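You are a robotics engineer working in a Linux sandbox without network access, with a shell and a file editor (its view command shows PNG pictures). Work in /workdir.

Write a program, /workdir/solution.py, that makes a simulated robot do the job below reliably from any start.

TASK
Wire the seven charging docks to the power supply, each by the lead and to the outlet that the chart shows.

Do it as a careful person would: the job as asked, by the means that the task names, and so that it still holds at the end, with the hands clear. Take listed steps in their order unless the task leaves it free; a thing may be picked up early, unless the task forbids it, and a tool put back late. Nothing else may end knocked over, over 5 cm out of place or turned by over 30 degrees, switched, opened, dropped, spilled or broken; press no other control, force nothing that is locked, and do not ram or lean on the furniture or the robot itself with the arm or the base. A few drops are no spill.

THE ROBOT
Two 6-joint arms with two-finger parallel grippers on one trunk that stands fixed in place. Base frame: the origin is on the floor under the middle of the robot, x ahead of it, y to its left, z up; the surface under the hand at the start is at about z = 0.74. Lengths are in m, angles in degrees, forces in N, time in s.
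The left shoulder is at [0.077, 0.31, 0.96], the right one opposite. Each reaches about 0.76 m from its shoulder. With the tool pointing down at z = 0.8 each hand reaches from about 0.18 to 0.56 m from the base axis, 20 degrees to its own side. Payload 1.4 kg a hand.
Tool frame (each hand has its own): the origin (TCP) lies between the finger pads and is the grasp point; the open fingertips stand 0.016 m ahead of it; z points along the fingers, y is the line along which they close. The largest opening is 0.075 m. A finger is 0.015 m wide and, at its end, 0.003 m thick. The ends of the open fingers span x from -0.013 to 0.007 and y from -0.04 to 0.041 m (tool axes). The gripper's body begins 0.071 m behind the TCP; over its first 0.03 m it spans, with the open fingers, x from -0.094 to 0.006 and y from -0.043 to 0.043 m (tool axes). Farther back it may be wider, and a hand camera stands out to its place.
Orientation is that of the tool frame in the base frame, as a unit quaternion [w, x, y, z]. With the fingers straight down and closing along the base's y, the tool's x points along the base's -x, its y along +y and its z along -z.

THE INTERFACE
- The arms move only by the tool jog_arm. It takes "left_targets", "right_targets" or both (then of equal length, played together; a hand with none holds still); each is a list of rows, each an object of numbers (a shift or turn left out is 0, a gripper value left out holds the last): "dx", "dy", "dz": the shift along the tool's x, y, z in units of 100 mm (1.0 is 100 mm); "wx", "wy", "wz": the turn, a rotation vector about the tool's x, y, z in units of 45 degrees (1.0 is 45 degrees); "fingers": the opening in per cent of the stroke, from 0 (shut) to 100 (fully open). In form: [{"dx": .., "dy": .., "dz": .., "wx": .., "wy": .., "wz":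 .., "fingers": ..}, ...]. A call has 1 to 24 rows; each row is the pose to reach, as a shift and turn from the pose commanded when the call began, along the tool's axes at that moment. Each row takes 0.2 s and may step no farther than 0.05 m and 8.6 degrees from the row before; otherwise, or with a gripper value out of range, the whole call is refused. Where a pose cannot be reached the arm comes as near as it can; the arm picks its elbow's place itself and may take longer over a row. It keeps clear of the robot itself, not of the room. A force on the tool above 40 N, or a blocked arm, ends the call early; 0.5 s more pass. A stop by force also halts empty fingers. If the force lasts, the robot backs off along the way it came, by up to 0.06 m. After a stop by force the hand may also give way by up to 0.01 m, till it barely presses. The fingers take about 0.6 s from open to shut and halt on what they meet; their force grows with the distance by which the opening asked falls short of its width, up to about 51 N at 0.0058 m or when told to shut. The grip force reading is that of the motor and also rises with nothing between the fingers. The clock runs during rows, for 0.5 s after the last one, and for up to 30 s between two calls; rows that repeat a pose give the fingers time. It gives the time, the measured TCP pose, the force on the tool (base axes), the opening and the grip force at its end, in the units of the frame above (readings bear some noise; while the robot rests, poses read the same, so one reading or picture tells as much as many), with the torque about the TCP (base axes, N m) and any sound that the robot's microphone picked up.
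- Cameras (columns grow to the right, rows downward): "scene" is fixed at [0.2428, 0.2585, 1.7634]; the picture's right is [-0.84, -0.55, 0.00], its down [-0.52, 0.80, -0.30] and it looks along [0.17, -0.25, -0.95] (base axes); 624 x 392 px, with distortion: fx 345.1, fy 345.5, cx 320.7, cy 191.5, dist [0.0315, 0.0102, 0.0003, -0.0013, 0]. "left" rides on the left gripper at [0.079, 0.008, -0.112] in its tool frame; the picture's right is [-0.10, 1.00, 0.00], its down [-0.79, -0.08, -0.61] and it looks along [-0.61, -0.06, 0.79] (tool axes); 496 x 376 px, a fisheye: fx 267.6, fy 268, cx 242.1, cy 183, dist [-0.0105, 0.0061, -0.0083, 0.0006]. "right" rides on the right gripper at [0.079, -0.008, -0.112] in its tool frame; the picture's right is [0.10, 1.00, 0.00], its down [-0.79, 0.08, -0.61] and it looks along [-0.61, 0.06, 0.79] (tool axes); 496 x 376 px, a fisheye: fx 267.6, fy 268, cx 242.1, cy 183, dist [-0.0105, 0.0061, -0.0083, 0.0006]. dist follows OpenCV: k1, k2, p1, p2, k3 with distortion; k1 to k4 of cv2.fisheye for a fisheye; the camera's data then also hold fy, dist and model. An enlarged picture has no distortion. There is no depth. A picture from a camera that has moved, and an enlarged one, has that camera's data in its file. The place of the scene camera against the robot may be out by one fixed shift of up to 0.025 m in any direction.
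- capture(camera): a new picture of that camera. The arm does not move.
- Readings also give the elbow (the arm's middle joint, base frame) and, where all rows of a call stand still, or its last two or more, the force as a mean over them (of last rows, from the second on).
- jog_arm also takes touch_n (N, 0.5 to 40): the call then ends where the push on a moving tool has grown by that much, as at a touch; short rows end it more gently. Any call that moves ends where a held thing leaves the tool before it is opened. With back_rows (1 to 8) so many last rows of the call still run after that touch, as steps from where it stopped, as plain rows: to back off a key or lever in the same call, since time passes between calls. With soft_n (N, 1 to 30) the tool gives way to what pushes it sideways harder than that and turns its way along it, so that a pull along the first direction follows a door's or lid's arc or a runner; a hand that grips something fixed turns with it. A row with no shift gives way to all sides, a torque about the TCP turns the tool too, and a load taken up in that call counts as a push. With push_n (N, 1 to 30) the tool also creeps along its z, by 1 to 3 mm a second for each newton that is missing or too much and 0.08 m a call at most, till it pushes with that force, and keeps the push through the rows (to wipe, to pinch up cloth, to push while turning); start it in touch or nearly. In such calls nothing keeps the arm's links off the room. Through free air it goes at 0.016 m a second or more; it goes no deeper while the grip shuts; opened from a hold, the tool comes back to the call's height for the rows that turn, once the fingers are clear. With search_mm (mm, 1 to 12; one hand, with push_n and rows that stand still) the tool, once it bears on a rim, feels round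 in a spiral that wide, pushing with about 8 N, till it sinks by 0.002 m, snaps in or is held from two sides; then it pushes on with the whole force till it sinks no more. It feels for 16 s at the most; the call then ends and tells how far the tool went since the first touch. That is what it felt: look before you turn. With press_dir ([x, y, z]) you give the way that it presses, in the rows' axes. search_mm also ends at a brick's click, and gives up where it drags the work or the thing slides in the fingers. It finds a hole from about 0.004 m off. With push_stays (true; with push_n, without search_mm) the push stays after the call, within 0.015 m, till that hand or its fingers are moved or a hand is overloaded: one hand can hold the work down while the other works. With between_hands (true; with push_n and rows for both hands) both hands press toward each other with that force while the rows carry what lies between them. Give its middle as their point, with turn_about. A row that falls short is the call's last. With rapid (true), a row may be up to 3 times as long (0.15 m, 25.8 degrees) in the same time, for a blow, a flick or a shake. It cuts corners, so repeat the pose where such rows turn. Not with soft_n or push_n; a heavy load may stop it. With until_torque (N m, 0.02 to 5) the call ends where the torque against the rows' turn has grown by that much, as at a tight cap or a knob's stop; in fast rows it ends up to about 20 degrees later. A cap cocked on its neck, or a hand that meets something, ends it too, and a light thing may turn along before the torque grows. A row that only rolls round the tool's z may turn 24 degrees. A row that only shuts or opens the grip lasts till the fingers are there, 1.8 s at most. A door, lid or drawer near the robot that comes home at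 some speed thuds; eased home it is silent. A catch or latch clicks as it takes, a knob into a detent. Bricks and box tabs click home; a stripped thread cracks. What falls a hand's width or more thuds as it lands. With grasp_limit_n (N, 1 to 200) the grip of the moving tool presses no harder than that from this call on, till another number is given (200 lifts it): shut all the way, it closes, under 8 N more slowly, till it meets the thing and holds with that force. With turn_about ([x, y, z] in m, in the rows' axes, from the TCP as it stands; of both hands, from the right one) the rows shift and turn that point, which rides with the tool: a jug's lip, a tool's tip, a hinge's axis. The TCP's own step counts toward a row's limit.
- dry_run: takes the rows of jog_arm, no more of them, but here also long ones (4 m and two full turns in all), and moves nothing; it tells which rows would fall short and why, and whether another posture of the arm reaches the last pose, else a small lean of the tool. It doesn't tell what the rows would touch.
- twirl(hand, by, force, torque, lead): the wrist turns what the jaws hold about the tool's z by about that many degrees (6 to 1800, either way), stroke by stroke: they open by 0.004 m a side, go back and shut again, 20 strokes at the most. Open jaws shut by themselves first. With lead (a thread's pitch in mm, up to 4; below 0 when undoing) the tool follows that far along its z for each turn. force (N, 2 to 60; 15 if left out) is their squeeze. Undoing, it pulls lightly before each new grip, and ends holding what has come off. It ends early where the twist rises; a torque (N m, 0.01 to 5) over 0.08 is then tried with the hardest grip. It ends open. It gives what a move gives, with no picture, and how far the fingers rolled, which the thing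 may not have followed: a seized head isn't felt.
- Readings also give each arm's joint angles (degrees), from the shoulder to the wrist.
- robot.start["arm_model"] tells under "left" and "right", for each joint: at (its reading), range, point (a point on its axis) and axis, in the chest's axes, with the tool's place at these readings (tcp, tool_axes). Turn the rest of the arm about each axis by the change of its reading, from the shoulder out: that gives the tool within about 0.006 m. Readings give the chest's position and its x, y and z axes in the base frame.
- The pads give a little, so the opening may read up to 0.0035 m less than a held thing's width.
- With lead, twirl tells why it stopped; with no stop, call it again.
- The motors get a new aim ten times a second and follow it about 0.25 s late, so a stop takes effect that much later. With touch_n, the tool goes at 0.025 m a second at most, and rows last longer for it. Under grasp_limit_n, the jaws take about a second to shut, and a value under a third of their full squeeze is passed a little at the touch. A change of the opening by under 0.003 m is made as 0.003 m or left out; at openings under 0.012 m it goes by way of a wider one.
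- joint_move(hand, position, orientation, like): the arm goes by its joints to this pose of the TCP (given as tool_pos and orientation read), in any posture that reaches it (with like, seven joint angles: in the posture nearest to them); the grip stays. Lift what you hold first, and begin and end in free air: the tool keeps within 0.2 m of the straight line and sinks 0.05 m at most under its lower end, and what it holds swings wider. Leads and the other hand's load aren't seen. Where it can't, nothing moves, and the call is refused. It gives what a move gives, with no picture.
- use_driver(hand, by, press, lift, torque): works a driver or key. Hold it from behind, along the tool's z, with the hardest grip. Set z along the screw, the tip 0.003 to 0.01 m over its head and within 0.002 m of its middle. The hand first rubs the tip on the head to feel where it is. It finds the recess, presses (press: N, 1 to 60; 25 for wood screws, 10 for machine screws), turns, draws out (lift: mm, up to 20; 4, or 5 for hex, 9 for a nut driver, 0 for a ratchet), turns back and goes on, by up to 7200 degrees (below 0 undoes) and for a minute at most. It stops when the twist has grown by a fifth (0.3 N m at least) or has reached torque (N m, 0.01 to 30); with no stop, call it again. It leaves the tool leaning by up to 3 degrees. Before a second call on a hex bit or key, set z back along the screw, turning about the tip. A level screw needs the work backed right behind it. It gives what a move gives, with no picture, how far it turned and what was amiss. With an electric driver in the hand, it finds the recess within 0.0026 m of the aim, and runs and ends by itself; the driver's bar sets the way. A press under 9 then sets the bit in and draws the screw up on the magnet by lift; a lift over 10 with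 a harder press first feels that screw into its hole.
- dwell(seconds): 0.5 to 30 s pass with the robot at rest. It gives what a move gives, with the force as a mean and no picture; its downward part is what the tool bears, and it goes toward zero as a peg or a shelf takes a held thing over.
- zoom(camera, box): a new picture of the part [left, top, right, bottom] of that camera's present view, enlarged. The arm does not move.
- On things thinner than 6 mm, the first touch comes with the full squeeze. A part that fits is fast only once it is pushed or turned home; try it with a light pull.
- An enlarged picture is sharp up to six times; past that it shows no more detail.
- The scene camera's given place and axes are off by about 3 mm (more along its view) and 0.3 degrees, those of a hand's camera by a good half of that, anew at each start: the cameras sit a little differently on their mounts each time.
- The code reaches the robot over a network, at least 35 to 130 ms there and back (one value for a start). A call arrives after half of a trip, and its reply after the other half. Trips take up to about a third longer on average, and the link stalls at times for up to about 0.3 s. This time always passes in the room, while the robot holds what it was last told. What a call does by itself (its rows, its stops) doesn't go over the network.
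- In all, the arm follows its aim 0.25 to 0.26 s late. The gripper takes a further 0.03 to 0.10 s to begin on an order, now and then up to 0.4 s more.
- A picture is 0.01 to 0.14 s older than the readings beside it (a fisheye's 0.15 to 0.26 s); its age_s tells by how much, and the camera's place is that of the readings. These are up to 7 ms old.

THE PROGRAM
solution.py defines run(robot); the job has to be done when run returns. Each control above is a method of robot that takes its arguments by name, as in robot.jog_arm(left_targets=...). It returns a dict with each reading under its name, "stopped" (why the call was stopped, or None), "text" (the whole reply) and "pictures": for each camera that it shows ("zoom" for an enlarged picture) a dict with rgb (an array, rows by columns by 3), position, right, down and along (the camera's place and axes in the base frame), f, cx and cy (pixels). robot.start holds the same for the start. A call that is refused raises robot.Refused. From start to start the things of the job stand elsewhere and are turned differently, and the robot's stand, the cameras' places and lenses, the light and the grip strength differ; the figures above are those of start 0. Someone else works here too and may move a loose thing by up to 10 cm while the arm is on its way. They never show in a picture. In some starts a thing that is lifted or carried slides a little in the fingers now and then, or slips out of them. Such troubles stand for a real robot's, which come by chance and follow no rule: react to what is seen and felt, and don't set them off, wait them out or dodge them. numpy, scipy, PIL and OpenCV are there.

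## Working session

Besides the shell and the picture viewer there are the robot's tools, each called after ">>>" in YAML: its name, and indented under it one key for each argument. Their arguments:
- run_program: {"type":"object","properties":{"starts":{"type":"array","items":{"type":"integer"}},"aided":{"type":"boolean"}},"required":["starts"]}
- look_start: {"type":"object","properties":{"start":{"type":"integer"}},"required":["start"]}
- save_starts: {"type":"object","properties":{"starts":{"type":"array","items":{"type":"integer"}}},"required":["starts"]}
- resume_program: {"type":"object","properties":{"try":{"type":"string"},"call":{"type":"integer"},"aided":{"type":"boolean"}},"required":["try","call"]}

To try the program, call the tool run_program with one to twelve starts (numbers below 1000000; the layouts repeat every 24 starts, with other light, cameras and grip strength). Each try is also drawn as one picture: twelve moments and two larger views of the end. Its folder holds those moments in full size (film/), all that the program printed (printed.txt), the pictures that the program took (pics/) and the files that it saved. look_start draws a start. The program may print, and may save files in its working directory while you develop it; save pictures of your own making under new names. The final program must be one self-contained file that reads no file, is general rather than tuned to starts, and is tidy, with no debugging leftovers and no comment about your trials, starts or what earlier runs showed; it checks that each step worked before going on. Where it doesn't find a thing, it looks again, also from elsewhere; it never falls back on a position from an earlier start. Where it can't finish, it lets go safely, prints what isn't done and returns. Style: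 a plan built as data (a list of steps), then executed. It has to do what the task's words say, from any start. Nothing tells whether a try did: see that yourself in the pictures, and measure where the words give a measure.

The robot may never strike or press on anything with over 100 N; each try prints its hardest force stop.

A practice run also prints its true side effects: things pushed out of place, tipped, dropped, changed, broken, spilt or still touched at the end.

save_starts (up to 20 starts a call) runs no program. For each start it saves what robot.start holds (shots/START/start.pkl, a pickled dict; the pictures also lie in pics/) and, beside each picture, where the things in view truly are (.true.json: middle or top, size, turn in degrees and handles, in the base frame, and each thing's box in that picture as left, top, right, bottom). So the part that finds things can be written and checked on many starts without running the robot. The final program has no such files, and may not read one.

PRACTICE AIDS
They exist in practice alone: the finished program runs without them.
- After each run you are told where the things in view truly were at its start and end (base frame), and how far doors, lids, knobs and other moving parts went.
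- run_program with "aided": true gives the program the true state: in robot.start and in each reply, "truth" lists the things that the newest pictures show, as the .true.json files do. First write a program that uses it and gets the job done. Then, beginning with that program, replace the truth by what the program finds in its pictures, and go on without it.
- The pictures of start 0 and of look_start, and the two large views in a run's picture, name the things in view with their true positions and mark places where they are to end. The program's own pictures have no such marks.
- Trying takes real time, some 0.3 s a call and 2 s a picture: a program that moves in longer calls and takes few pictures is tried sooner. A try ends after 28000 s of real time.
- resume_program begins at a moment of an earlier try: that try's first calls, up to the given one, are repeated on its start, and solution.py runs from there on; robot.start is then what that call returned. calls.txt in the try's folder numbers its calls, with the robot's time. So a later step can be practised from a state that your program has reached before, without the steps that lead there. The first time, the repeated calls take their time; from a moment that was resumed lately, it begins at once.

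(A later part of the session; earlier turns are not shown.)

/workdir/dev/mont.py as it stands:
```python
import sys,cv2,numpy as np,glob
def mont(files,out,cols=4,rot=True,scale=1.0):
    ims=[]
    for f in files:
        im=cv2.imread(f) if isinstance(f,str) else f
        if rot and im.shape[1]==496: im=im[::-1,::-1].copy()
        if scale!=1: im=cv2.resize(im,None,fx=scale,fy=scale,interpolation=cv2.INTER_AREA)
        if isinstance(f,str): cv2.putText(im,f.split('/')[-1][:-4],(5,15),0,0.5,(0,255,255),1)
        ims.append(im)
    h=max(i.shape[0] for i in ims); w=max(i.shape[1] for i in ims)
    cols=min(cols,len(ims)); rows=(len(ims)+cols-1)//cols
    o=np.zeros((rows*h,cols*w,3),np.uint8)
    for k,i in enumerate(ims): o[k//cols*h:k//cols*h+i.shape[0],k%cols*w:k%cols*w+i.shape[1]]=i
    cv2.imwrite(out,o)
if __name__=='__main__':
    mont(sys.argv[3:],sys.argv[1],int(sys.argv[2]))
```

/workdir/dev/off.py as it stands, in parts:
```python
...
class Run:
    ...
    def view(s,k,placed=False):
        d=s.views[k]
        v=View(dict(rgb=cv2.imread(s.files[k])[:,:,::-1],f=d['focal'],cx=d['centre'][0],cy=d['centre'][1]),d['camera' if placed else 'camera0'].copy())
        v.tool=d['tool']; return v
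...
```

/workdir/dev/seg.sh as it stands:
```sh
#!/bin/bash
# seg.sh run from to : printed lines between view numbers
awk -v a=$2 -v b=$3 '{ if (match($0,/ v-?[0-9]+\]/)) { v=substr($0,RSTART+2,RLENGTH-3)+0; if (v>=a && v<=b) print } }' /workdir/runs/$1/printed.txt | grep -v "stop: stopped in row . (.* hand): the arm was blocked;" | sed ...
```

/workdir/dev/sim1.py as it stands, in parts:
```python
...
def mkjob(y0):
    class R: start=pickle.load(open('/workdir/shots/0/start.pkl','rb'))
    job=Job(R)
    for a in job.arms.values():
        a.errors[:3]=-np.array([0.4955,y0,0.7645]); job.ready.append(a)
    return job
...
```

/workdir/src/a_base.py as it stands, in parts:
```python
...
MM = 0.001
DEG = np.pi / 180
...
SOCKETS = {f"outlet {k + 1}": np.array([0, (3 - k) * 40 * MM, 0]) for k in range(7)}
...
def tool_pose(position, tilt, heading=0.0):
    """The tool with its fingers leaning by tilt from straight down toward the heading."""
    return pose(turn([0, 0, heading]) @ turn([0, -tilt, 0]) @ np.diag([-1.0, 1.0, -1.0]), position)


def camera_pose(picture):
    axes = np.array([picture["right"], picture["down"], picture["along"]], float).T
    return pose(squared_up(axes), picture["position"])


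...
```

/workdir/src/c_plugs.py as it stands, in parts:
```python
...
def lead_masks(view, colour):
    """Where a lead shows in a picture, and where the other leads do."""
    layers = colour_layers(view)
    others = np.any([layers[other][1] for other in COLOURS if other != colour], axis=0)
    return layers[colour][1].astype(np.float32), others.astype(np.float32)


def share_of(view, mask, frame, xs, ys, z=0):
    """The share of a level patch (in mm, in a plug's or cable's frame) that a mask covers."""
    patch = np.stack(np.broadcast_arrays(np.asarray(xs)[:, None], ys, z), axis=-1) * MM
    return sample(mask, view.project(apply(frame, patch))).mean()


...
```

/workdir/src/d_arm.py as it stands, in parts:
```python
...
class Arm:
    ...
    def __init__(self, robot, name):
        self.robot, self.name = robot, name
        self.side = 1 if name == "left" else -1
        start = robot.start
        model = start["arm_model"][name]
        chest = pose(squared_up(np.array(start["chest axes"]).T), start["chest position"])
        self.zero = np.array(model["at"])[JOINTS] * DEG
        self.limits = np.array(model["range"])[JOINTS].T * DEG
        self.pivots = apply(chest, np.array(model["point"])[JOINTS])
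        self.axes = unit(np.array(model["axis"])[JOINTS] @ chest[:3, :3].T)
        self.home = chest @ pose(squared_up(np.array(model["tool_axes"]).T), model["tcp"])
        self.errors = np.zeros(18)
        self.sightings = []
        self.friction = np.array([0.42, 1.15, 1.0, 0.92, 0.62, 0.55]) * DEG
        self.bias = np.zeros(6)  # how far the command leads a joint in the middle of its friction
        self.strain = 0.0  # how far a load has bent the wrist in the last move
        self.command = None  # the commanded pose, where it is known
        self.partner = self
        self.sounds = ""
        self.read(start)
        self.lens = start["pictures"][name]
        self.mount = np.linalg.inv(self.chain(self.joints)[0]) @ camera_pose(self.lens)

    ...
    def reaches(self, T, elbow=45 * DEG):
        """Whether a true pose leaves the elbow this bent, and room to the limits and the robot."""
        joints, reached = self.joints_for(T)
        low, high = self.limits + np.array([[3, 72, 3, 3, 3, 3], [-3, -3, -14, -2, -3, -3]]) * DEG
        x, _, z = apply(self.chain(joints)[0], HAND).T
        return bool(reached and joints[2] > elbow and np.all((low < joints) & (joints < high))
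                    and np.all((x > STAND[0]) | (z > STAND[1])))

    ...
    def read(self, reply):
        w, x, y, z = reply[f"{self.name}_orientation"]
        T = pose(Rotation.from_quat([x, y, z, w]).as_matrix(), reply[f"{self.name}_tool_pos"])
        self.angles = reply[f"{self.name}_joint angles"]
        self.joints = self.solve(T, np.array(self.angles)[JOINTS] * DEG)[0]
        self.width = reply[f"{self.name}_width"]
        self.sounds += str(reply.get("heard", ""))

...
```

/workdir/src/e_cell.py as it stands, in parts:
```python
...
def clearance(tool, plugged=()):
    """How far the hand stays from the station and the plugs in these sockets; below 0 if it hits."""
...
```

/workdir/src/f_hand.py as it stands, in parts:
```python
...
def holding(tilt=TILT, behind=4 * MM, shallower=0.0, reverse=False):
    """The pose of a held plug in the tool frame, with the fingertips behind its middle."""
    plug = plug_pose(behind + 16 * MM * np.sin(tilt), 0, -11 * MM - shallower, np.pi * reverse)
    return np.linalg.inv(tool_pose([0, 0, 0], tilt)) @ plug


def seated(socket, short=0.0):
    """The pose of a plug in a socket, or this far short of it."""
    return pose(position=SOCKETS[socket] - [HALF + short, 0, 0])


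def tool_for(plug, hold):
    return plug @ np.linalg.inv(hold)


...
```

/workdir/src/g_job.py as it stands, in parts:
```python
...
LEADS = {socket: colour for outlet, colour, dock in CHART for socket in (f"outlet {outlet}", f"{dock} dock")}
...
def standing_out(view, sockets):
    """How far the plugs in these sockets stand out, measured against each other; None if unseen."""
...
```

View /workdir/start0/pics/000_scene.png

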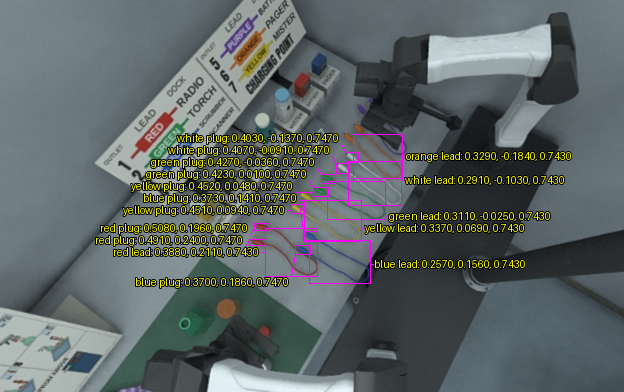

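View /workdir/runs/016_start7/film.png

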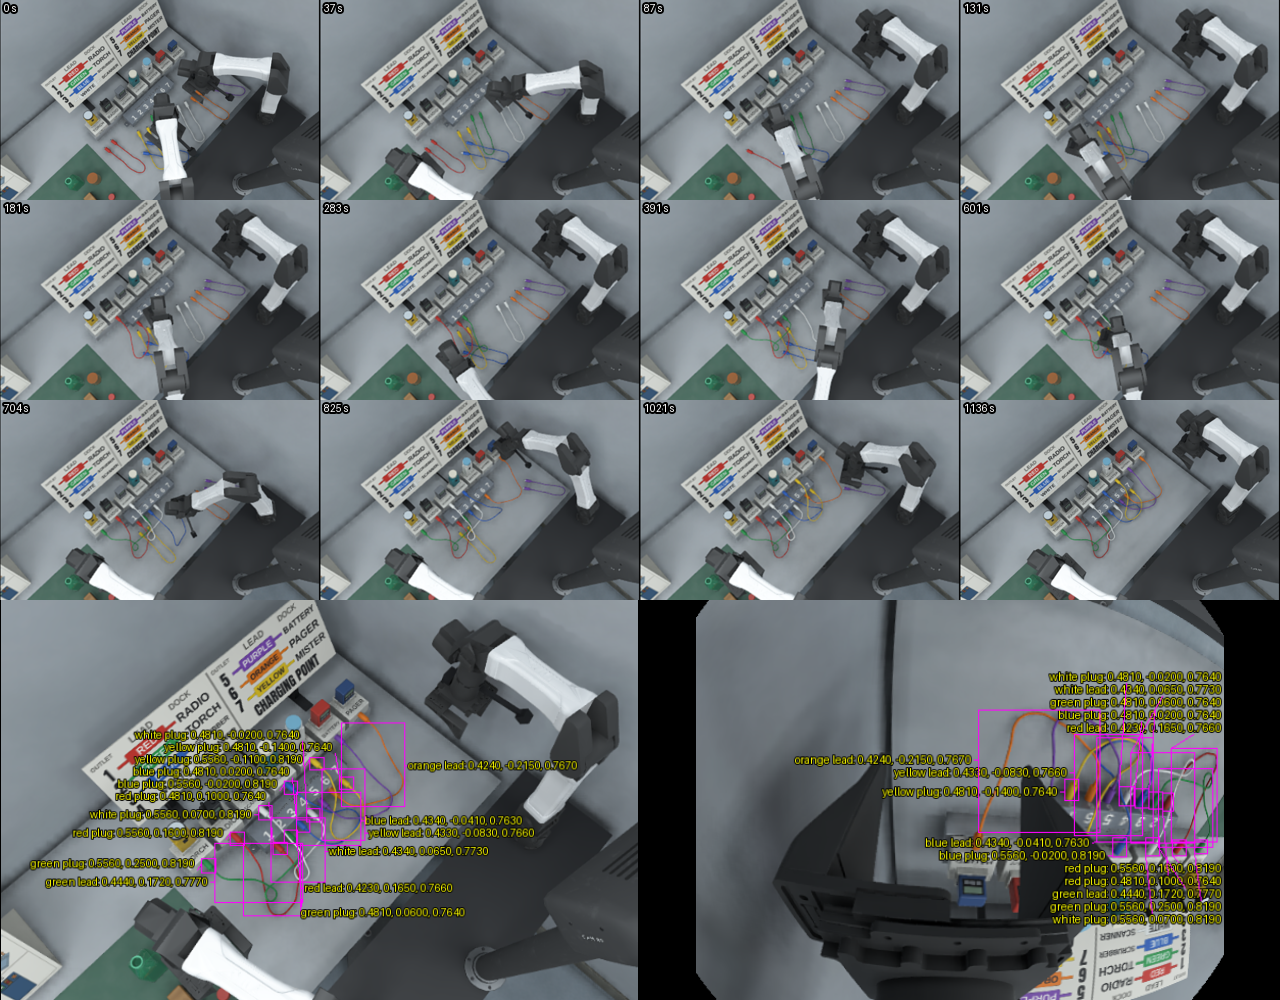

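```bash
cd /workdir; cat dev/vw.py dev/pc.py dev/off.py dev/sim1.py dev/t32.py; dev/seg.sh 016_start2 88 104
```

```text
exec(open('/workdir/dev/off.py').read())
ims=[]
for a in sys.argv[2:]:
    if 'start' in a: r=Run(a); continue
    im=cv2.imread(r.files[int(a)])[::-1,::-1].copy()
    cv2.putText(im,r.dir.split('/')[-1]+' v'+a+' '+r.views[int(a)]['tag'].split('/')[-1],(5,15),0,0.5,(0,255,255),1); ims.append(im)
mont(ims,'/workdir/v/a.png',int(sys.argv[1]),rot=False)
exec(open('/workdir/dev/off.py').read())
r=Run(sys.argv[1])
for n in range(int(sys.argv[2]),int(sys.argv[3])+1):
    c=r.calls[n-1]
    print('--',n,c[0],end=' ')
    k=c[1]
    for key,val in k.items():
        if key.endswith('targets'):
            print(key,len(val))
            if len(sys.argv)>4:
              for row in val: print('    ',{a:round(b,3) for a,b in row.items()})
        else: print(key,val,end=' ')
    rep=c[2]
    for h in('left','right'):
        if h+'_tool_pos' in rep and (h+'_targets' in k or k.get('hand')==h): print('   ',h,rep['time_s'],rep[h+'_tool_pos'],rep[h+'_joint angles'],rep[h+'_wrist_force'],rep[h+'_width'],rep.get('stopped'),rep.get('heard'))
    print()
"""offline helpers: load the src modules and recorded views"""
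import glob,pickle,sys,os
import numpy as np,cv2
np.set_printoptions(suppress=True,precision=2,linewidth=190)
for f in sorted(glob.glob('/workdir/src/[a-z]_*.py')): exec(compile(open(f).read(),f,'exec'))
sys.path.insert(0,'/workdir/dev')
from mont import mont
SC=np.r_[[1000]*3,[57.3]*3]
class Run:
    def __init__(s,name):
        s.dir=(glob.glob(f'/workdir/runs/{name}')+glob.glob(f'/workdir/runs/{name}_*'))[0]
        s.log=pickle.load(open(s.dir+'/log.pkl','rb'))
        s.files=sorted(glob.glob(s.dir+'/pics/*zoom.png'),key=lambda f:int(os.path.basename(f).split('_')[0]))
        s.views=s.log['views']; s.calls=s.log['calls']
        z=np.cumsum([c[0]=='zoom' for c in s.calls]); s.files=[s.files[z[d['n']-1]-1] for d in s.views]
    def view(s,k,placed=False):
        d=s.views[k]
        v=View(dict(rgb=cv2.imread(s.files[k])[:,:,::-1],f=d['focal'],cx=d['centre'][0],cy=d['centre'][1]),d['camera' if placed else 'camera0'].copy())
        v.tool=d['tool']; return v
def draw(v,plugs=(),pts=(),up=1):
    im=np.ascontiguousarray(v.rgb[:,:,::-1]).astype(np.uint8)
    for p in plugs:
        o,_=outline(v,p)
        for x,y in v.project(apply(p,o)): cv2.circle(im,(int(x*16),int(y*16)),12,(255,0,255),-1,cv2.LINE_AA,4)
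        x,y=v.project(apply(p,TIP)); cv2.circle(im,(int(x*16),int(y*16)),30,(0,255,255),1,cv2.LINE_AA,4)
    for x,y in pts: cv2.circle(im,(int(x*16),int(y*16)),20,(0,0,255),-1,cv2.LINE_AA,4)
    return im
import json
def station_origin(start):
    t=json.load(open(glob.glob(f'/workdir/shots/{start%24}/pics/*scene*.true.json')[0]))['things']
    return t
def truth_of(r,k,y0):
    rep=r.calls[r.views[k]['n']-1][2]; T=rep.get('truth',[]); T=T.get('things',[]) if isinstance(T,dict) else T
    return [(t['name'].split()[0],np.array(t['centre'])-[0.4955,y0,0.7645],t.get('yaw'),t.get('tilt')) for t in T if t['name'].endswith(' plug')]
exec(open('/workdir/dev/off.py').read())
import time
def say(*a): print(*a)
def show(p): return "(%.1f %.1f %.1f h%.1f p%.1f)" % (*(p[:3, 3] * 1000), heading_of(p) / DEG, pitch_of(p) / DEG)
def mkjob(y0):
    class R: start=pickle.load(open('/workdir/shots/0/start.pkl','rb'))
    job=Job(R)
    for a in job.arms.values():
        a.errors[:3]=-np.array([0.4955,y0,0.7645]); job.ready.append(a)
    return job
if __name__=='__main__':
  for y0 in (-0.02,-0.12):
    job=mkjob(y0)
    for t in (22,30,36,43):
        print(t,[ (s[:4]+s[-1], ''.join(a.name[0] for a in job.ready if can_insert(a,s,holding(t*DEG)))) for s in SOCKETS])
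  print([(b,t,round(1000*clearance(tool_for(seated('outlet 4'),holding(t*DEG,b*MM))),1),round(1000*clearance(tool_for(seated('mister dock'),holding(t*DEG,b*MM))),1),apply(np.linalg.inv(holding(t*DEG,b*MM)),HEEL)[[0,2]].round(4)*1000) for b in (1,4,7) for t in (22,30,43)])
  job=mkjob(0); a=job.ready[0]
  for x,z in ((-90,130),(-90,250),(-90,360),(-90,460),(-180,460),(-70,460),(-70,360),(-170,260),(-110,130)):
    print(x,z,[next(((i,t) for i in range(0,300,30) for t in (30,45,60,75,90) if a.reaches(tool_pose(np.array([x,y+i,z])*MM,t*DEG))),None) for y in (400,300,200,100,0,-100)])
__name__='x'
exec(open('/workdir/dev/sim1.py').read())
for name,y0,k,col,sock,plugged in (('014_start2',-.12,97,'blue','outlet 3',['outlet 1','outlet 2']),('014_start2',-.12,72,'white','scanner dock',['outlet 4']),('014_start13',-.07,59,'green','outlet 2',['outlet 1']),('014_start13',-.07,9,'red','outlet 1',[]),('014_start13',-.07,8,'white','outlet 4',[]),('014_start22',-.07,83,'purple','outlet 5',[])):
    r=Run(name); v=r.view(k); job=mkjob(y0); job.overview=v; job.plugged=set(plugged); t=time.time()
    c=v.on_plane(v.centre*0+248,2,TABLE)
    ps=job.loose_plugs(v,col,(-0.3,0.065,c[1]-0.2,c[1]+0.2))
    g=job.choose(v,col,ps,SOCKETS[sock],sock); t1=time.time()
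    hold=g.hold @ pose(position=[distance(g.place, g.plug), 0, RADIUS - CABLE]) if g.purpose=='tug' else g.hold
    spot=job.free_spot(g.arm,g.plug,hold,[min(g.plug[0,3]-.04,CLEAR),g.plug[1,3]],sock)
    print(name,k,[show(p) for p in ps],is_overlaid(v,col,ps),g.purpose,g.arm.name,round(g.cost,2),show(g.place),show(spot),round(t1-t,1),round(time.time()-t1,1))
[c447 v88] held (16.0 -0.3 -11.3 h-0.0 p3.4) 0.57 heel [-13.47 0.32 -4.8 ] expected [-12.2 -0.19 -5.01] w 0.0135
[c447 v88] socket True [0. 1.95 0.97] tip [-12.95 -2.37 -1.56] bias [-0.04 -0.06 -0.09 -0.32 -0.01 -0.17] elbow 99
[c451 v88] near [-6.17 -0.36 -0.44]
[c452 v88] poke [ 6.54 -0.91 0.7 ]
[c453 v88] push (4, 4) [ 7.35 -0.55 1.6 ] 0.0135 
[c454 v88] push (8, 11, 11) [9.29 0.39 3.01] 0.0135 
[c455 v88] push (11, 15, 18, 20, 20) [ 8.2 -0.21 1.78] 0.0135 
[c457 v88] push (12, 18, 23, 26, 26) [9.65 0.54 2.39] 0.0135 
[c459 v88] push (0, 0) [-15.35 2.22 -9.8 ] 0.0135 
[c461 v89] held (16.3 -0.3 -11.5 h0.1 p3.2) 0.63 heel [-13.74 0.33 -4.61] expected [-13.47 0.32 -4.8 ] w 0.0135
[c461 v89] socket True [ 0. 1.49 -0.56] tip [-12.95 0.92 1.9 ] bias [-0.18 0.01 0.05 -0.27 0.03 -0.2 ] elbow 98
[c466 v89] near [-7.58 -0.53 -0.14]
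[c467 v89] poke [ 4.53 -0.63 -1.57]
[c468 v89] push (4, 4) [8.15 1.27 0.53] 0.0135 
[c469 v89] push (8, 11, 11) [12.07 2.21 1.94] 0.0135 
[c470 v89] push (11, 15, 18, 20, 20) [13.76 1.33 1.05] 0.0135 
[c472 v89] push (12, 18, 23, 26, 26) [18.08 1.81 1.36] 0.0135 snap
[c476 v89] ===== connect ('outlet 7',)
[c478 v90] survey right 88 yellow(-61.1 68.3 -18.4 h-11.1 p-1.1) yellow(-49.6 112.9 -18.1 h-9.7 p-3.7)
[c480 v91] choice tug right 0.27 (-54.7 66.3 -18.6 h-11.7 p-1.9) 2 place (-98.3 75.4 -22.7 h-11.7 p0.0) hold (5.7 0.0 -9.4 h0.0 p27.0)
[c480 v91] tug yellow (-140.0 50.0 -17.5 h0.0 p0.0)
[c483 v92] cable 0.0 0.83
[c488 v92] down 4.0 [2.19 2.23 3.18]
[c489 v92] grip 0.0022
[c490 v92] haul (-116.2 82.8 -15.2 h-12.4 p-26.7) strain 1.0 0.0022
[c491 v92] haul (-132.7 50.1 5.1 h-0.3 p-26.0) strain 1.5 0.0022
[c492 v92] haul (-159.8 55.3 -16.3 h-0.2 p-23.2) strain 3.9 0.0022
[c498 v93] survey right 81 yellow(-58.7 111.3 -18.7 h-6.7 p-8.2) yellow(-109.3 30.2 -17.6 h-22.5 p-0.3)
[c500 v94] choice tug right 0.36 (-101.5 28.4 -19.0 h-24.5 p-2.7) 1 place (-150.8 51.5 -22.7 h-26.2 p0.0) hold (5.7 0.0 -9.4 h0.0 p27.0)
[c500 v94] tug yellow (-140.0 10.0 -17.5 h0.0 p0.0)
[c503 v95] cable -0.5 0.81
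[c506 v95] down 3.4 [-1.81 -0.67 2.98]
[c507 v95] grip 0.0021
[c508 v95] haul (-180.0 67.2 -12.8 h-27.8 p-29.5) strain 0.6 0.0021
[c509 v95] haul (-161.6 38.1 -4.2 h-14.1 p-28.0) strain 0.1 0.0021
[c510 v95] haul (-145.2 11.3 5.9 h0.2 p-27.0) strain 0.4 0.0021
[c511 v95] haul (-188.0 10.2 -18.0 h0.2 p-26.5) strain 0.2 0.0021
[c517 v96] survey right 61 yellow(-59.1 113.8 -18.8 h1.0 p-8.1) yellow(-133.5 4.6 -18.7 h-24.1 p-4.5)
[c519 v97] choice insert right 0.14 (-128.2 3.2 -20.0 h-25.6 p-2.6) 1 place (-128.2 3.2 -20.0 h-25.6 p-2.6) hold (12.0 0.0 -14.5 h0.0 p0.0)
[c522 v98] hover (-126.5 2.4 -18.5 h-26.1 p0.0) 0.94 (-130.2 3.9 -15.6 h-26.0 p-2.8) 0.92 (-136.1 6.2 -11.0 h-25.5 p-7.0) 0.63 (-127.2 2.7 -18.0 h-26.1 p-0.3) 0.94
[c525 v98] down 1.6 [2.33 1.4 1.59]
[c526 v98] grip 0.0137
[c528 v99] held (18.7 -0.0 -14.8 h1.4 p1.0) 0.74 heel [-15.94 0.38 -1.79] expected [-7.25 0. -0.66] w 0.0135
[c528 v99] fit False draped False
[c528 v99] put yellow (-125.0 -30.0 -17.5 h0.0 p0.0)
[c529 v99] haul (-128.0 -23.2 27.3 h-1.2 p0.1) strain 2.1 0.0133
[c530 v99] haul (-128.9 -26.4 -0.4 h-1.0 p-0.6) strain 2.3 0.0133
[c537 v100] survey right -30 yellow(-105.0 -32.6 -19.4 h-28.6 p-6.9)
[c539 v101] choice insert right 0.00 (-101.1 -31.6 -20.0 h-31.1 p-2.3) 1 place (-101.1 -31.6 -20.0 h-31.1 p-2.3) hold (12.0 0.0 -11.0 h0.0 p0.0)
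[c542 v102] hover (-100.0 -33.0 -18.5 h-30.9 p-1.0) 1.00 (-102.6 -31.6 -16.4 h-30.7 p-3.0) 1.00 (-108.2 -28.8 -12.1 h-30.3 p-6.9) 0.65 (-100.5 -32.7 -18.1 h-30.9 p-1.3) 1
[c546 v102] down 0.1 [-0.14 1.24 0.08]
[c547 v102] grip 0.0134
[c549 v103] held (11.3 -0.5 -11.3 h-0.1 p1.2) 0.58 heel [-8.62 0.45 -5.41] expected [-9.8 0. -5.72] w 0.0134
[c549 v103] fit True draped False
[c549 v103] draw out [-120. -20.]
[c550 v103] haul (-128.5 -12.5 69.3 h-15.8 p-0.8) strain 0.1 0.0134
[c551 v103] haul (-120.6 -4.5 119.9 h-0.7 p1.6) strain 2.2 0.0134
[c552 v103] haul (-123.6 -5.9 177.9 h-0.0 p0.9) strain 1.5 0.0134
[c553 v103] haul (-130.1 -7.7 239.0 h0.3 p-0.9) strain 0.0 0.0134
[c554 v103] haul (-129.9 -9.4 292.6 h0.1 p-1.2) strain 0.3 0.0134
[c555 v103] haul (-128.4 -6.6 350.2 h0.3 p-0.1) strain 0.3 0.0134
[c556 v103] haul (-129.2 -7.5 402.4 h0.8 p14.5) strain 0.6 0.0134
[c557 v103] haul (-124.7 -7.5 458.5 h0.0 p30.1) strain 0.8 0.0134
[c558 v103] haul (-87.6 -12.9 453.9 h0.2 p29.8) strain 0.4 0.0134
[c559 v103] haul (-54.2 -19.5 456.4 h-0.1 p30.0) strain 0.5 0.0134
[c560 v103] haul (-53.1 -19.3 403.9 h-0.1 p15.4) strain 0.4 0.0134
[c561 v103] haul (-58.8 -19.6 350.3 h0.1 p0.6) strain 0.8 0.0134
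[c562 v103] haul (-90.4 -20.0 318.0 h-0.1 p0.2) strain 0.4 0.0134
[c563 v103] haul (-125.0 -19.9 284.9 h-0.1 p0.3) strain 0.6 0.0134
[c564 v103] haul (-158.4 -20.0 249.8 h-0.1 p0.2) strain 0.3 0.0134
[c565 v103] haul (-138.6 -35.0 204.5 h0.4 p-0.1) strain 0.4 0.0134
[c566 v103] haul (-118.5 -53.0 162.5 h-0.1 p0.2) strain 0.1 0.0134
[c567 v103] haul (-97.9 -68.9 119.1 h-0.0 p0.0) strain 0.2 0.0134
[c568 v103] haul (-77.9 -96.3 98.9 h-0.1 p-0.7) strain 0.1 0.0134
[c569 v103] haul (-56.7 -119.5 79.5 h0.3 p-1.3) strain 0.4 0.0134
[c570 v103] haul (-56.1 -118.9 40.4 h0.2 p-1.4) strain 0.5 0.0134
[c571 v103] haul (-55.3 -120.2 1.5 h0.0 p-1.1) strain 0.5 0.0134
```

```bash
cd /workdir; ls shots | head -30; python3 - <<'P'
import json,glob,numpy as np
for s in range(24):
    f=glob.glob(f'/workdir/shots/{s}/pics/*scene*.true.json')
    if not f: continue
    t=json.load(open(f[0]))
    th=t['things']
    if s==0: print(th[0], [x['name'] for x in th])
    print(s,[(x['name'],np.round(x.get('centre',x.get('top')),2).tolist()) for x in th if 'plug' not in x['name'] and 'lead' not in x['name']])
P
```

```text
0
1
10
11
12
13
14
15
16
17
18
19
2
20
21
22
23
3
4
5
6
7
8
9
{'name': 'red lead', 'centre': [0.388, 0.211, 0.743], 'corners': [[0.308, 0.203, 0.742], [0.487, 0.189, 0.747], [0.471, 0.232, 0.747], [0.314, 0.232, 0.742]], 'top_z': 0.747, 'box': [265, 228, 317, 276]} ['red lead', 'red plug', 'red plug', 'blue lead', 'blue plug', 'blue plug', 'yellow lead', 'yellow plug', 'yellow plug', 'green lead', 'green plug', 'green plug', 'white lead', 'white plug', 'white plug', 'orange lead']
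0 []
1 []
2 []
3 []
4 []
5 []
6 []
7 []
8 []
9 []
10 []
11 []
12 []
13 []
14 []
15 []
16 []
17 []
18 []
19 []
20 []
21 []
22 []
23 []
```

```bash
cd /workdir; ls shots/0/pics; cat shots/0/pics/000_scene.json | head -50; cat > dev/t40.py <<'P'
exec(open('/workdir/dev/off.py').read())
import json
ims=[]
for s in range(24):
    st=pickle.load(open(f'/workdir/shots/{s}/start.pkl','rb'))
    p=st['pictures']['scene']; 
    cam=camera_pose(p)
    xs=np.arange(0.75,0.1,-0.003); ys=np.arange(0.7,-0.6,-0.003)
    G=np.stack(np.broadcast_arrays(xs[:,None],ys,0.74),-1)
    L=(G-cam[:3,3])@cam[:3,:3]
    K=np.array([[p['f'],0,p['cx']],[0,p.get('fy',p['f']),p['cy']],[0,0,1]])
    px=cv2.projectPoints(L.reshape(-1,3),np.zeros(3),np.zeros(3),K,np.array(p['dist']))[0].reshape(len(xs),len(ys),2).astype(np.float32)
    im=cv2.remap(np.ascontiguousarray(p['rgb'][:,:,::-1]),px,None,cv2.INTER_LINEAR)
    im=np.clip(im*(130/np.median(im[im>0])),0,255).astype(np.uint8)
    for y in (0.2,0.3,0.4):
        c=int((0.7-y)/0.003); cv2.line(im,(c,200),(c,216),(0,255,255),1)
    cv2.putText(im,str(s),(3,14),0,0.5,(0,255,255),1)
    ims.append(im)
rows=[np.hstack(ims[i:i+4]) for i in range(0,24,4)]
cv2.imwrite('v/a.png',np.vstack(rows))
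P
python3 dev/t40.py
```

```text
000_left.json
000_left.png
000_left.true.json
000_right.json
000_right.png
000_right.true.json
000_scene.json
000_scene.png
000_scene.true.json
{"position": [0.2428, 0.2585, 1.7634], "right": [-0.8354, -0.5496, 0.0], "down": [-0.5238, 0.7961, -0.3031], "along": [0.1666, -0.2532, -0.953], "f": 345.1, "cx": 320.7, "cy": 191.5, "fy": 345.5, "dist": [0.0315, 0.0102, 0.0003, -0.0013, 0], "model": "radial", "age_s": 0.117}
```

View /workdir/v/a.png

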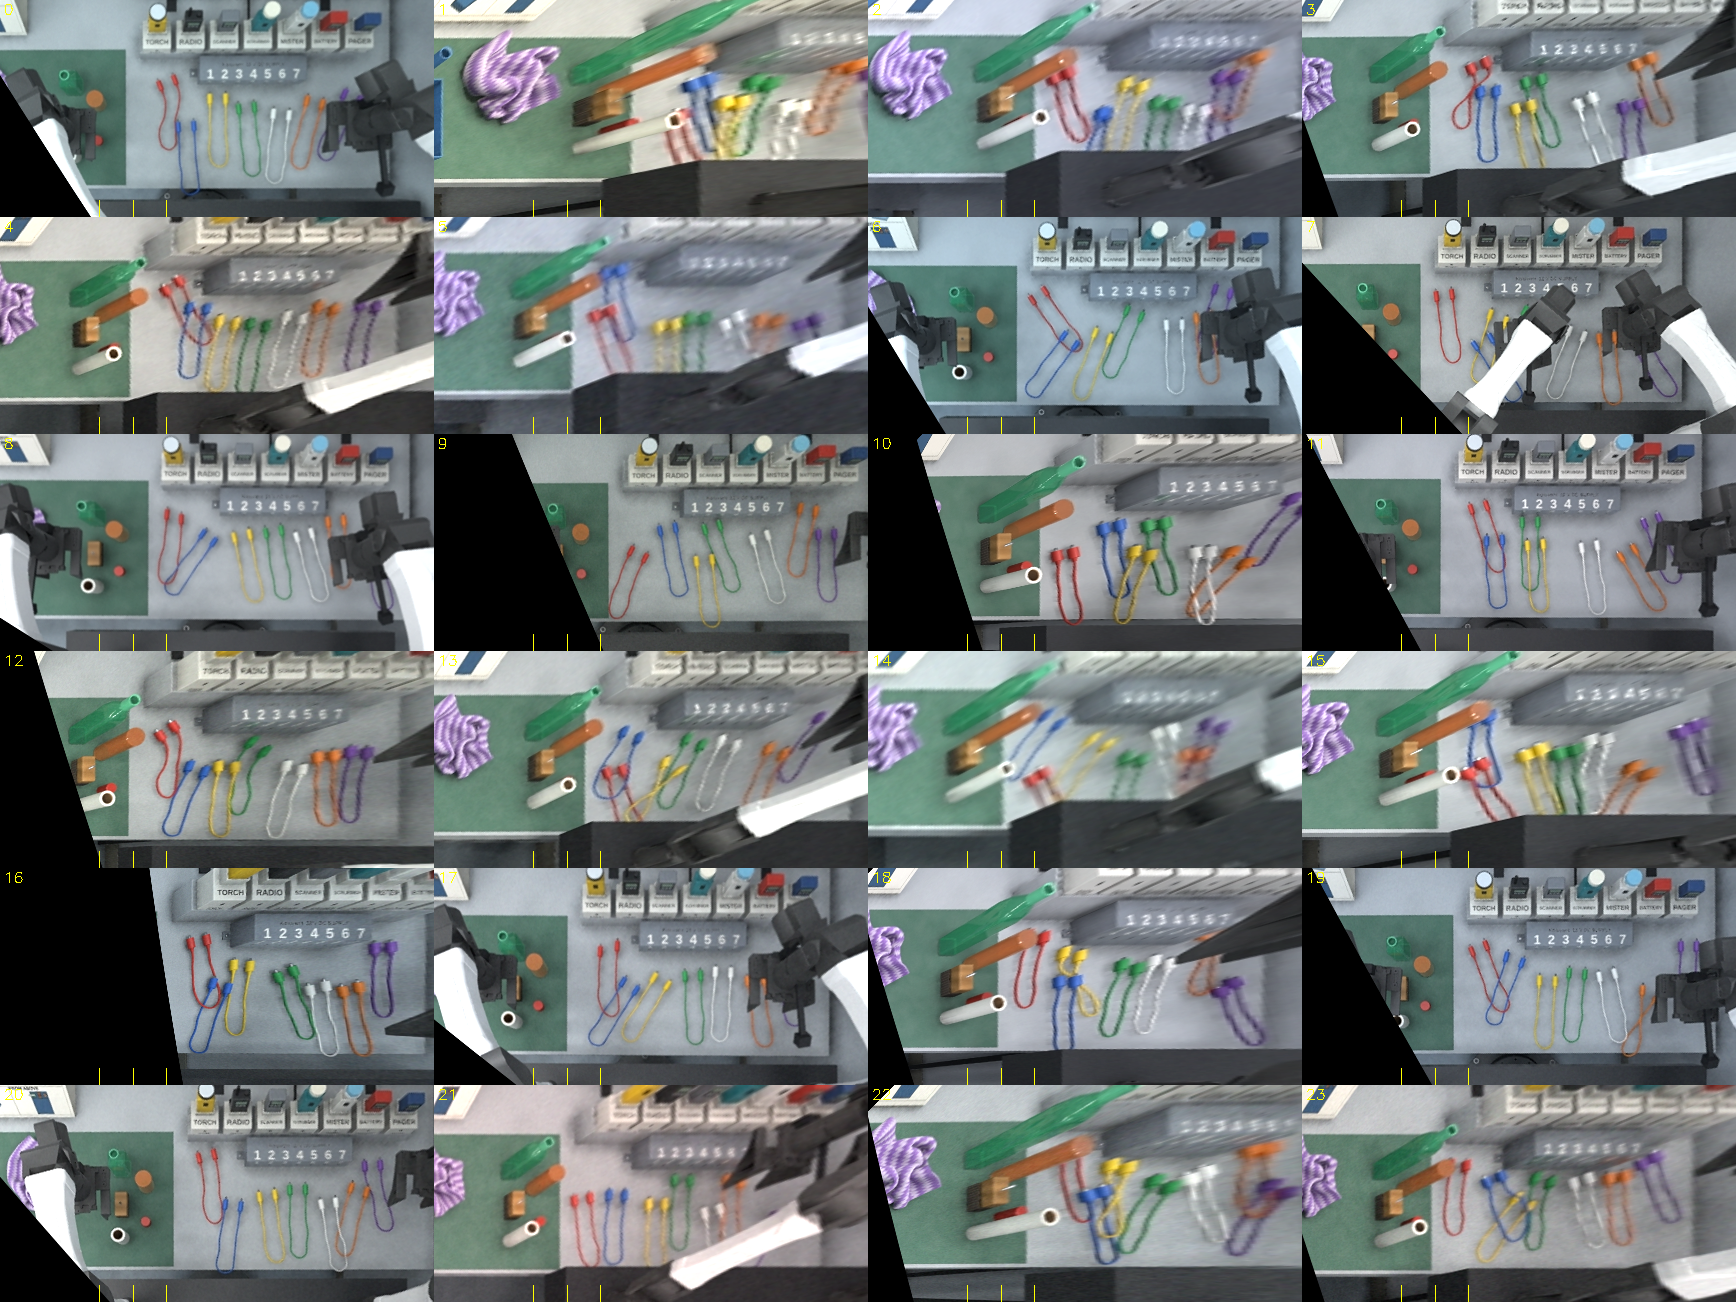

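```bash
cd /workdir; for r in 016_start2 016_start7 016_start13 016_start22; do echo $r; awk '/draw out/{print; w=1} w&&/survey/{print; w=0}' runs/$r/printed.txt | sed 's/  */ /g' | cut -c1-150; done; cat > dev/t41.py <<'P'
__name__='x'
exec(open('/workdir/dev/sim1.py').read())
job=mkjob(0); a=job.ready[0]
for x,z in ((-90,80),(-60,80),(-30,80),(-90,130),(-60,130),(-30,130),(-90,190),(-60,190),(-30,190),(-90,250),(-60,250),(-30,250),(-90,360),(-90,460),(-150,360),(-150,460),(-200,260)):
    print(x,z,[ ''.join('%d'%(t//15) for t in (30,45,60,75,90,105) if a.reaches(tool_pose(np.array([x,y,z])*MM,t*DEG))) for y in (350,300,200,100,0,-100,-150)])
print([(b,t,round(1000*clearance(tool_for(seated('outlet 4'),holding(t*DEG,b*MM))),1),round(1000*clearance(tool_for(seated('mister dock'),holding(t*DEG,b*MM))),1)) for b in (1,4,7) for t in (22,30,36,43)])
P
python3 dev/t41.py
```

```text
016_start2
[c389 v80] draw out [-120. -206.67]
[c428 v83] survey right -207 orange(-34.1 -226.7 -18.9 h-20.3 p-6.7)
[c549 v103] draw out [-120. -20.]
[c589 v106] survey right -20 yellow(-32.1 -3.8 -17.7 h9.3 p-2.1)
[c655 v118] draw out [-120. -140.]
[c705 v122] survey right -140 purple(-137.4 -136.5 -19.8 h-34.6 p-5.5)
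016_start7
[c130 v35] draw out [-120. 206.67]
[c172 v38] survey left 207 green(-113.9 207.8 -18.7 h77.2 p-1.9)
[c399 v81] draw out [-120. -60.]
[c458 v85] survey right -60 blue(-115.3 -58.8 -19.6 h-23.2 p-7.7)
016_start13
[c59 v23] draw out [-120. 220.]
[c104 v26] survey left 220 red(-136.3 237.0 -19.7 h16.2 p-8.3)
[c144 v35] draw out [-120. 206.67]
[c184 v38] survey left 207 green(-155.2 235.0 -19.8 h75.1 p7.5)
[c271 v56] draw out [-120. -60.]
[c282 v57] survey left 220 blue(-132.1 196.3 -19.7 h6.9 p-8.2) blue(-110.5 227.4 -18.2 h6.6 p-1.0)
[c618 v114] draw out [-120. -140.]
[c659 v117] survey right -140 purple(-127.7 -301.9 -18.9 h-66.8 p-4.3)
[c781 v152] draw out [-120. 100.]
[c790 v153] survey right -67 white(-191.4 -148.8 -18.8 h-135.1 p1.1) white(-17.8 -36.7 -16.9 h-42.7 p3.5)
016_start22
[c57 v23] draw out [-120. 220.]
[c96 v26] survey left 220 red(-59.1 221.2 -19.3 h10.0 p-8.5)
[c292 v62] draw out [-120. -60.]
[c344 v66] survey right -60 blue(-78.8 -50.6 -19.5 h-66.0 p1.5)
[c385 v75] draw out [-120. -206.67]
[c426 v78] survey right -207 orange(-134.4 -207.9 -19.8 h-48.0 p-2.2)
[c490 v90] draw out [-120. -20.]
[c532 v93] survey right -20 yellow(-52.0 -37.2 -17.7 h4.2 p-0.1)
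-90 80 ['234', '234', '234', '2345', '2345', '23456', '3456']
-60 80 ['234', '234', '2345', '2345', '2345', '23456', '3456']
-30 80 ['2345', '2345', '2345', '2345', '23456', '3456', '456']
-90 130 ['234', '234', '234', '2345', '23456', '23456', '3456']
-60 130 ['2345', '234', '2345', '2345', '23456', '3456', '456']
-30 130 ['2345', '2345', '2345', '2345', '23456', '3456', '456']
-90 190 ['23', '23', '2345', '23456', '23456', '3456', '456']
-60 190 ['2345', '2345', '2345', '23456', '23456', '3456', '456']
-30 190 ['23456', '23456', '23456', '23456', '23456', '456', '456']
-90 250 ['23', '23', '23', '23456', '23456', '456', '456']
-60 250 ['23', '23', '2346', '23456', '23456', '456', '567']
-30 250 ['23456', '23456', '23456', '23456', '3456', '4567', '567']
-90 360 ['23', '23', '23', '3457', '4567', '567', '67']
-90 460 ['4', '4', '4', '456', '567', '67', '7']
-150 360 ['2', '2', '23', '234', '3456', '56', '567']
-150 460 ['3', '3', '4', '45', '567', '67', '67']
-200 260 ['', '', '', '23', '23456', '3456', '456']
[(1, 22, np.float64(2.5), np.float64(4.0)), (1, 30, np.float64(6.2), np.float64(8.1)), (1, 36, np.float64(9.0), np.float64(9.9)), (1, 43, np.float64(11.2), np.float64(11.2)), (4, 22, np.float64(5.5), np.float64(6.4)), (4, 30, np.float64(9.2), np.float64(9.2)), (4, 36, np.float64(12.0), np.float64(12.0)), (4, 43, np.float64(14.2), np.float64(14.2)), (7, 22, np.float64(8.5), np.float64(7.0)), (7, 30, np.float64(12.2), np.float64(12.2)), (7, 36, np.float64(15.0), np.float64(14.9)), (7, 43, np.float64(17.2), np.float64(15.7))]
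```

```bash
cd /workdir; cat > dev/t42.py <<'P'
__name__='x'
exec(open('/workdir/dev/sim1.py').read())
for name in ('016_start2','016_start7','016_start22','016_start13'):
    r=Run(name)
    ks=[k for k,d in enumerate(r.views) if d['tag'].endswith('shortfalls')]
    ks=ks[:4] if '13' not in name else ks[-4:]
    print(name,ks)
    out={}
    for k,y in zip(ks,(200,70,-70,-200)):
        v=r.view(k)
        near=[s for s in SOCKETS if abs(SOCKETS[s][1]-y*MM)<135*MM]
        sh=standing_out(v,near)
        for s in near:
            own,oth=lead_masks(v,LEADS[s])
            out.setdefault(s,[]).append('%s/%.2f/%.2f'%('-' if sh[s] is None else round(sh[s]*1000,1),share_of(v,own,seated(s),range(-10,11),range(-4,5)),share_of(v,oth,seated(s),range(-10,11),range(-4,5))))
    for s in SOCKETS: print('  ',s,LEADS[s],out[s])
P
python3 dev/t42.py; python3 dev/vw.py 2 016_start2 129 130 016_start13 163 164
```

```text
016_start2 []Traceback (most recent call last):
  File "/workdir/dev/t42.py", line 16, in <module>
    for s in SOCKETS: print('  ',s,LEADS[s],out[s])
                                            ~~~^^^
KeyError: 'outlet 1'
```

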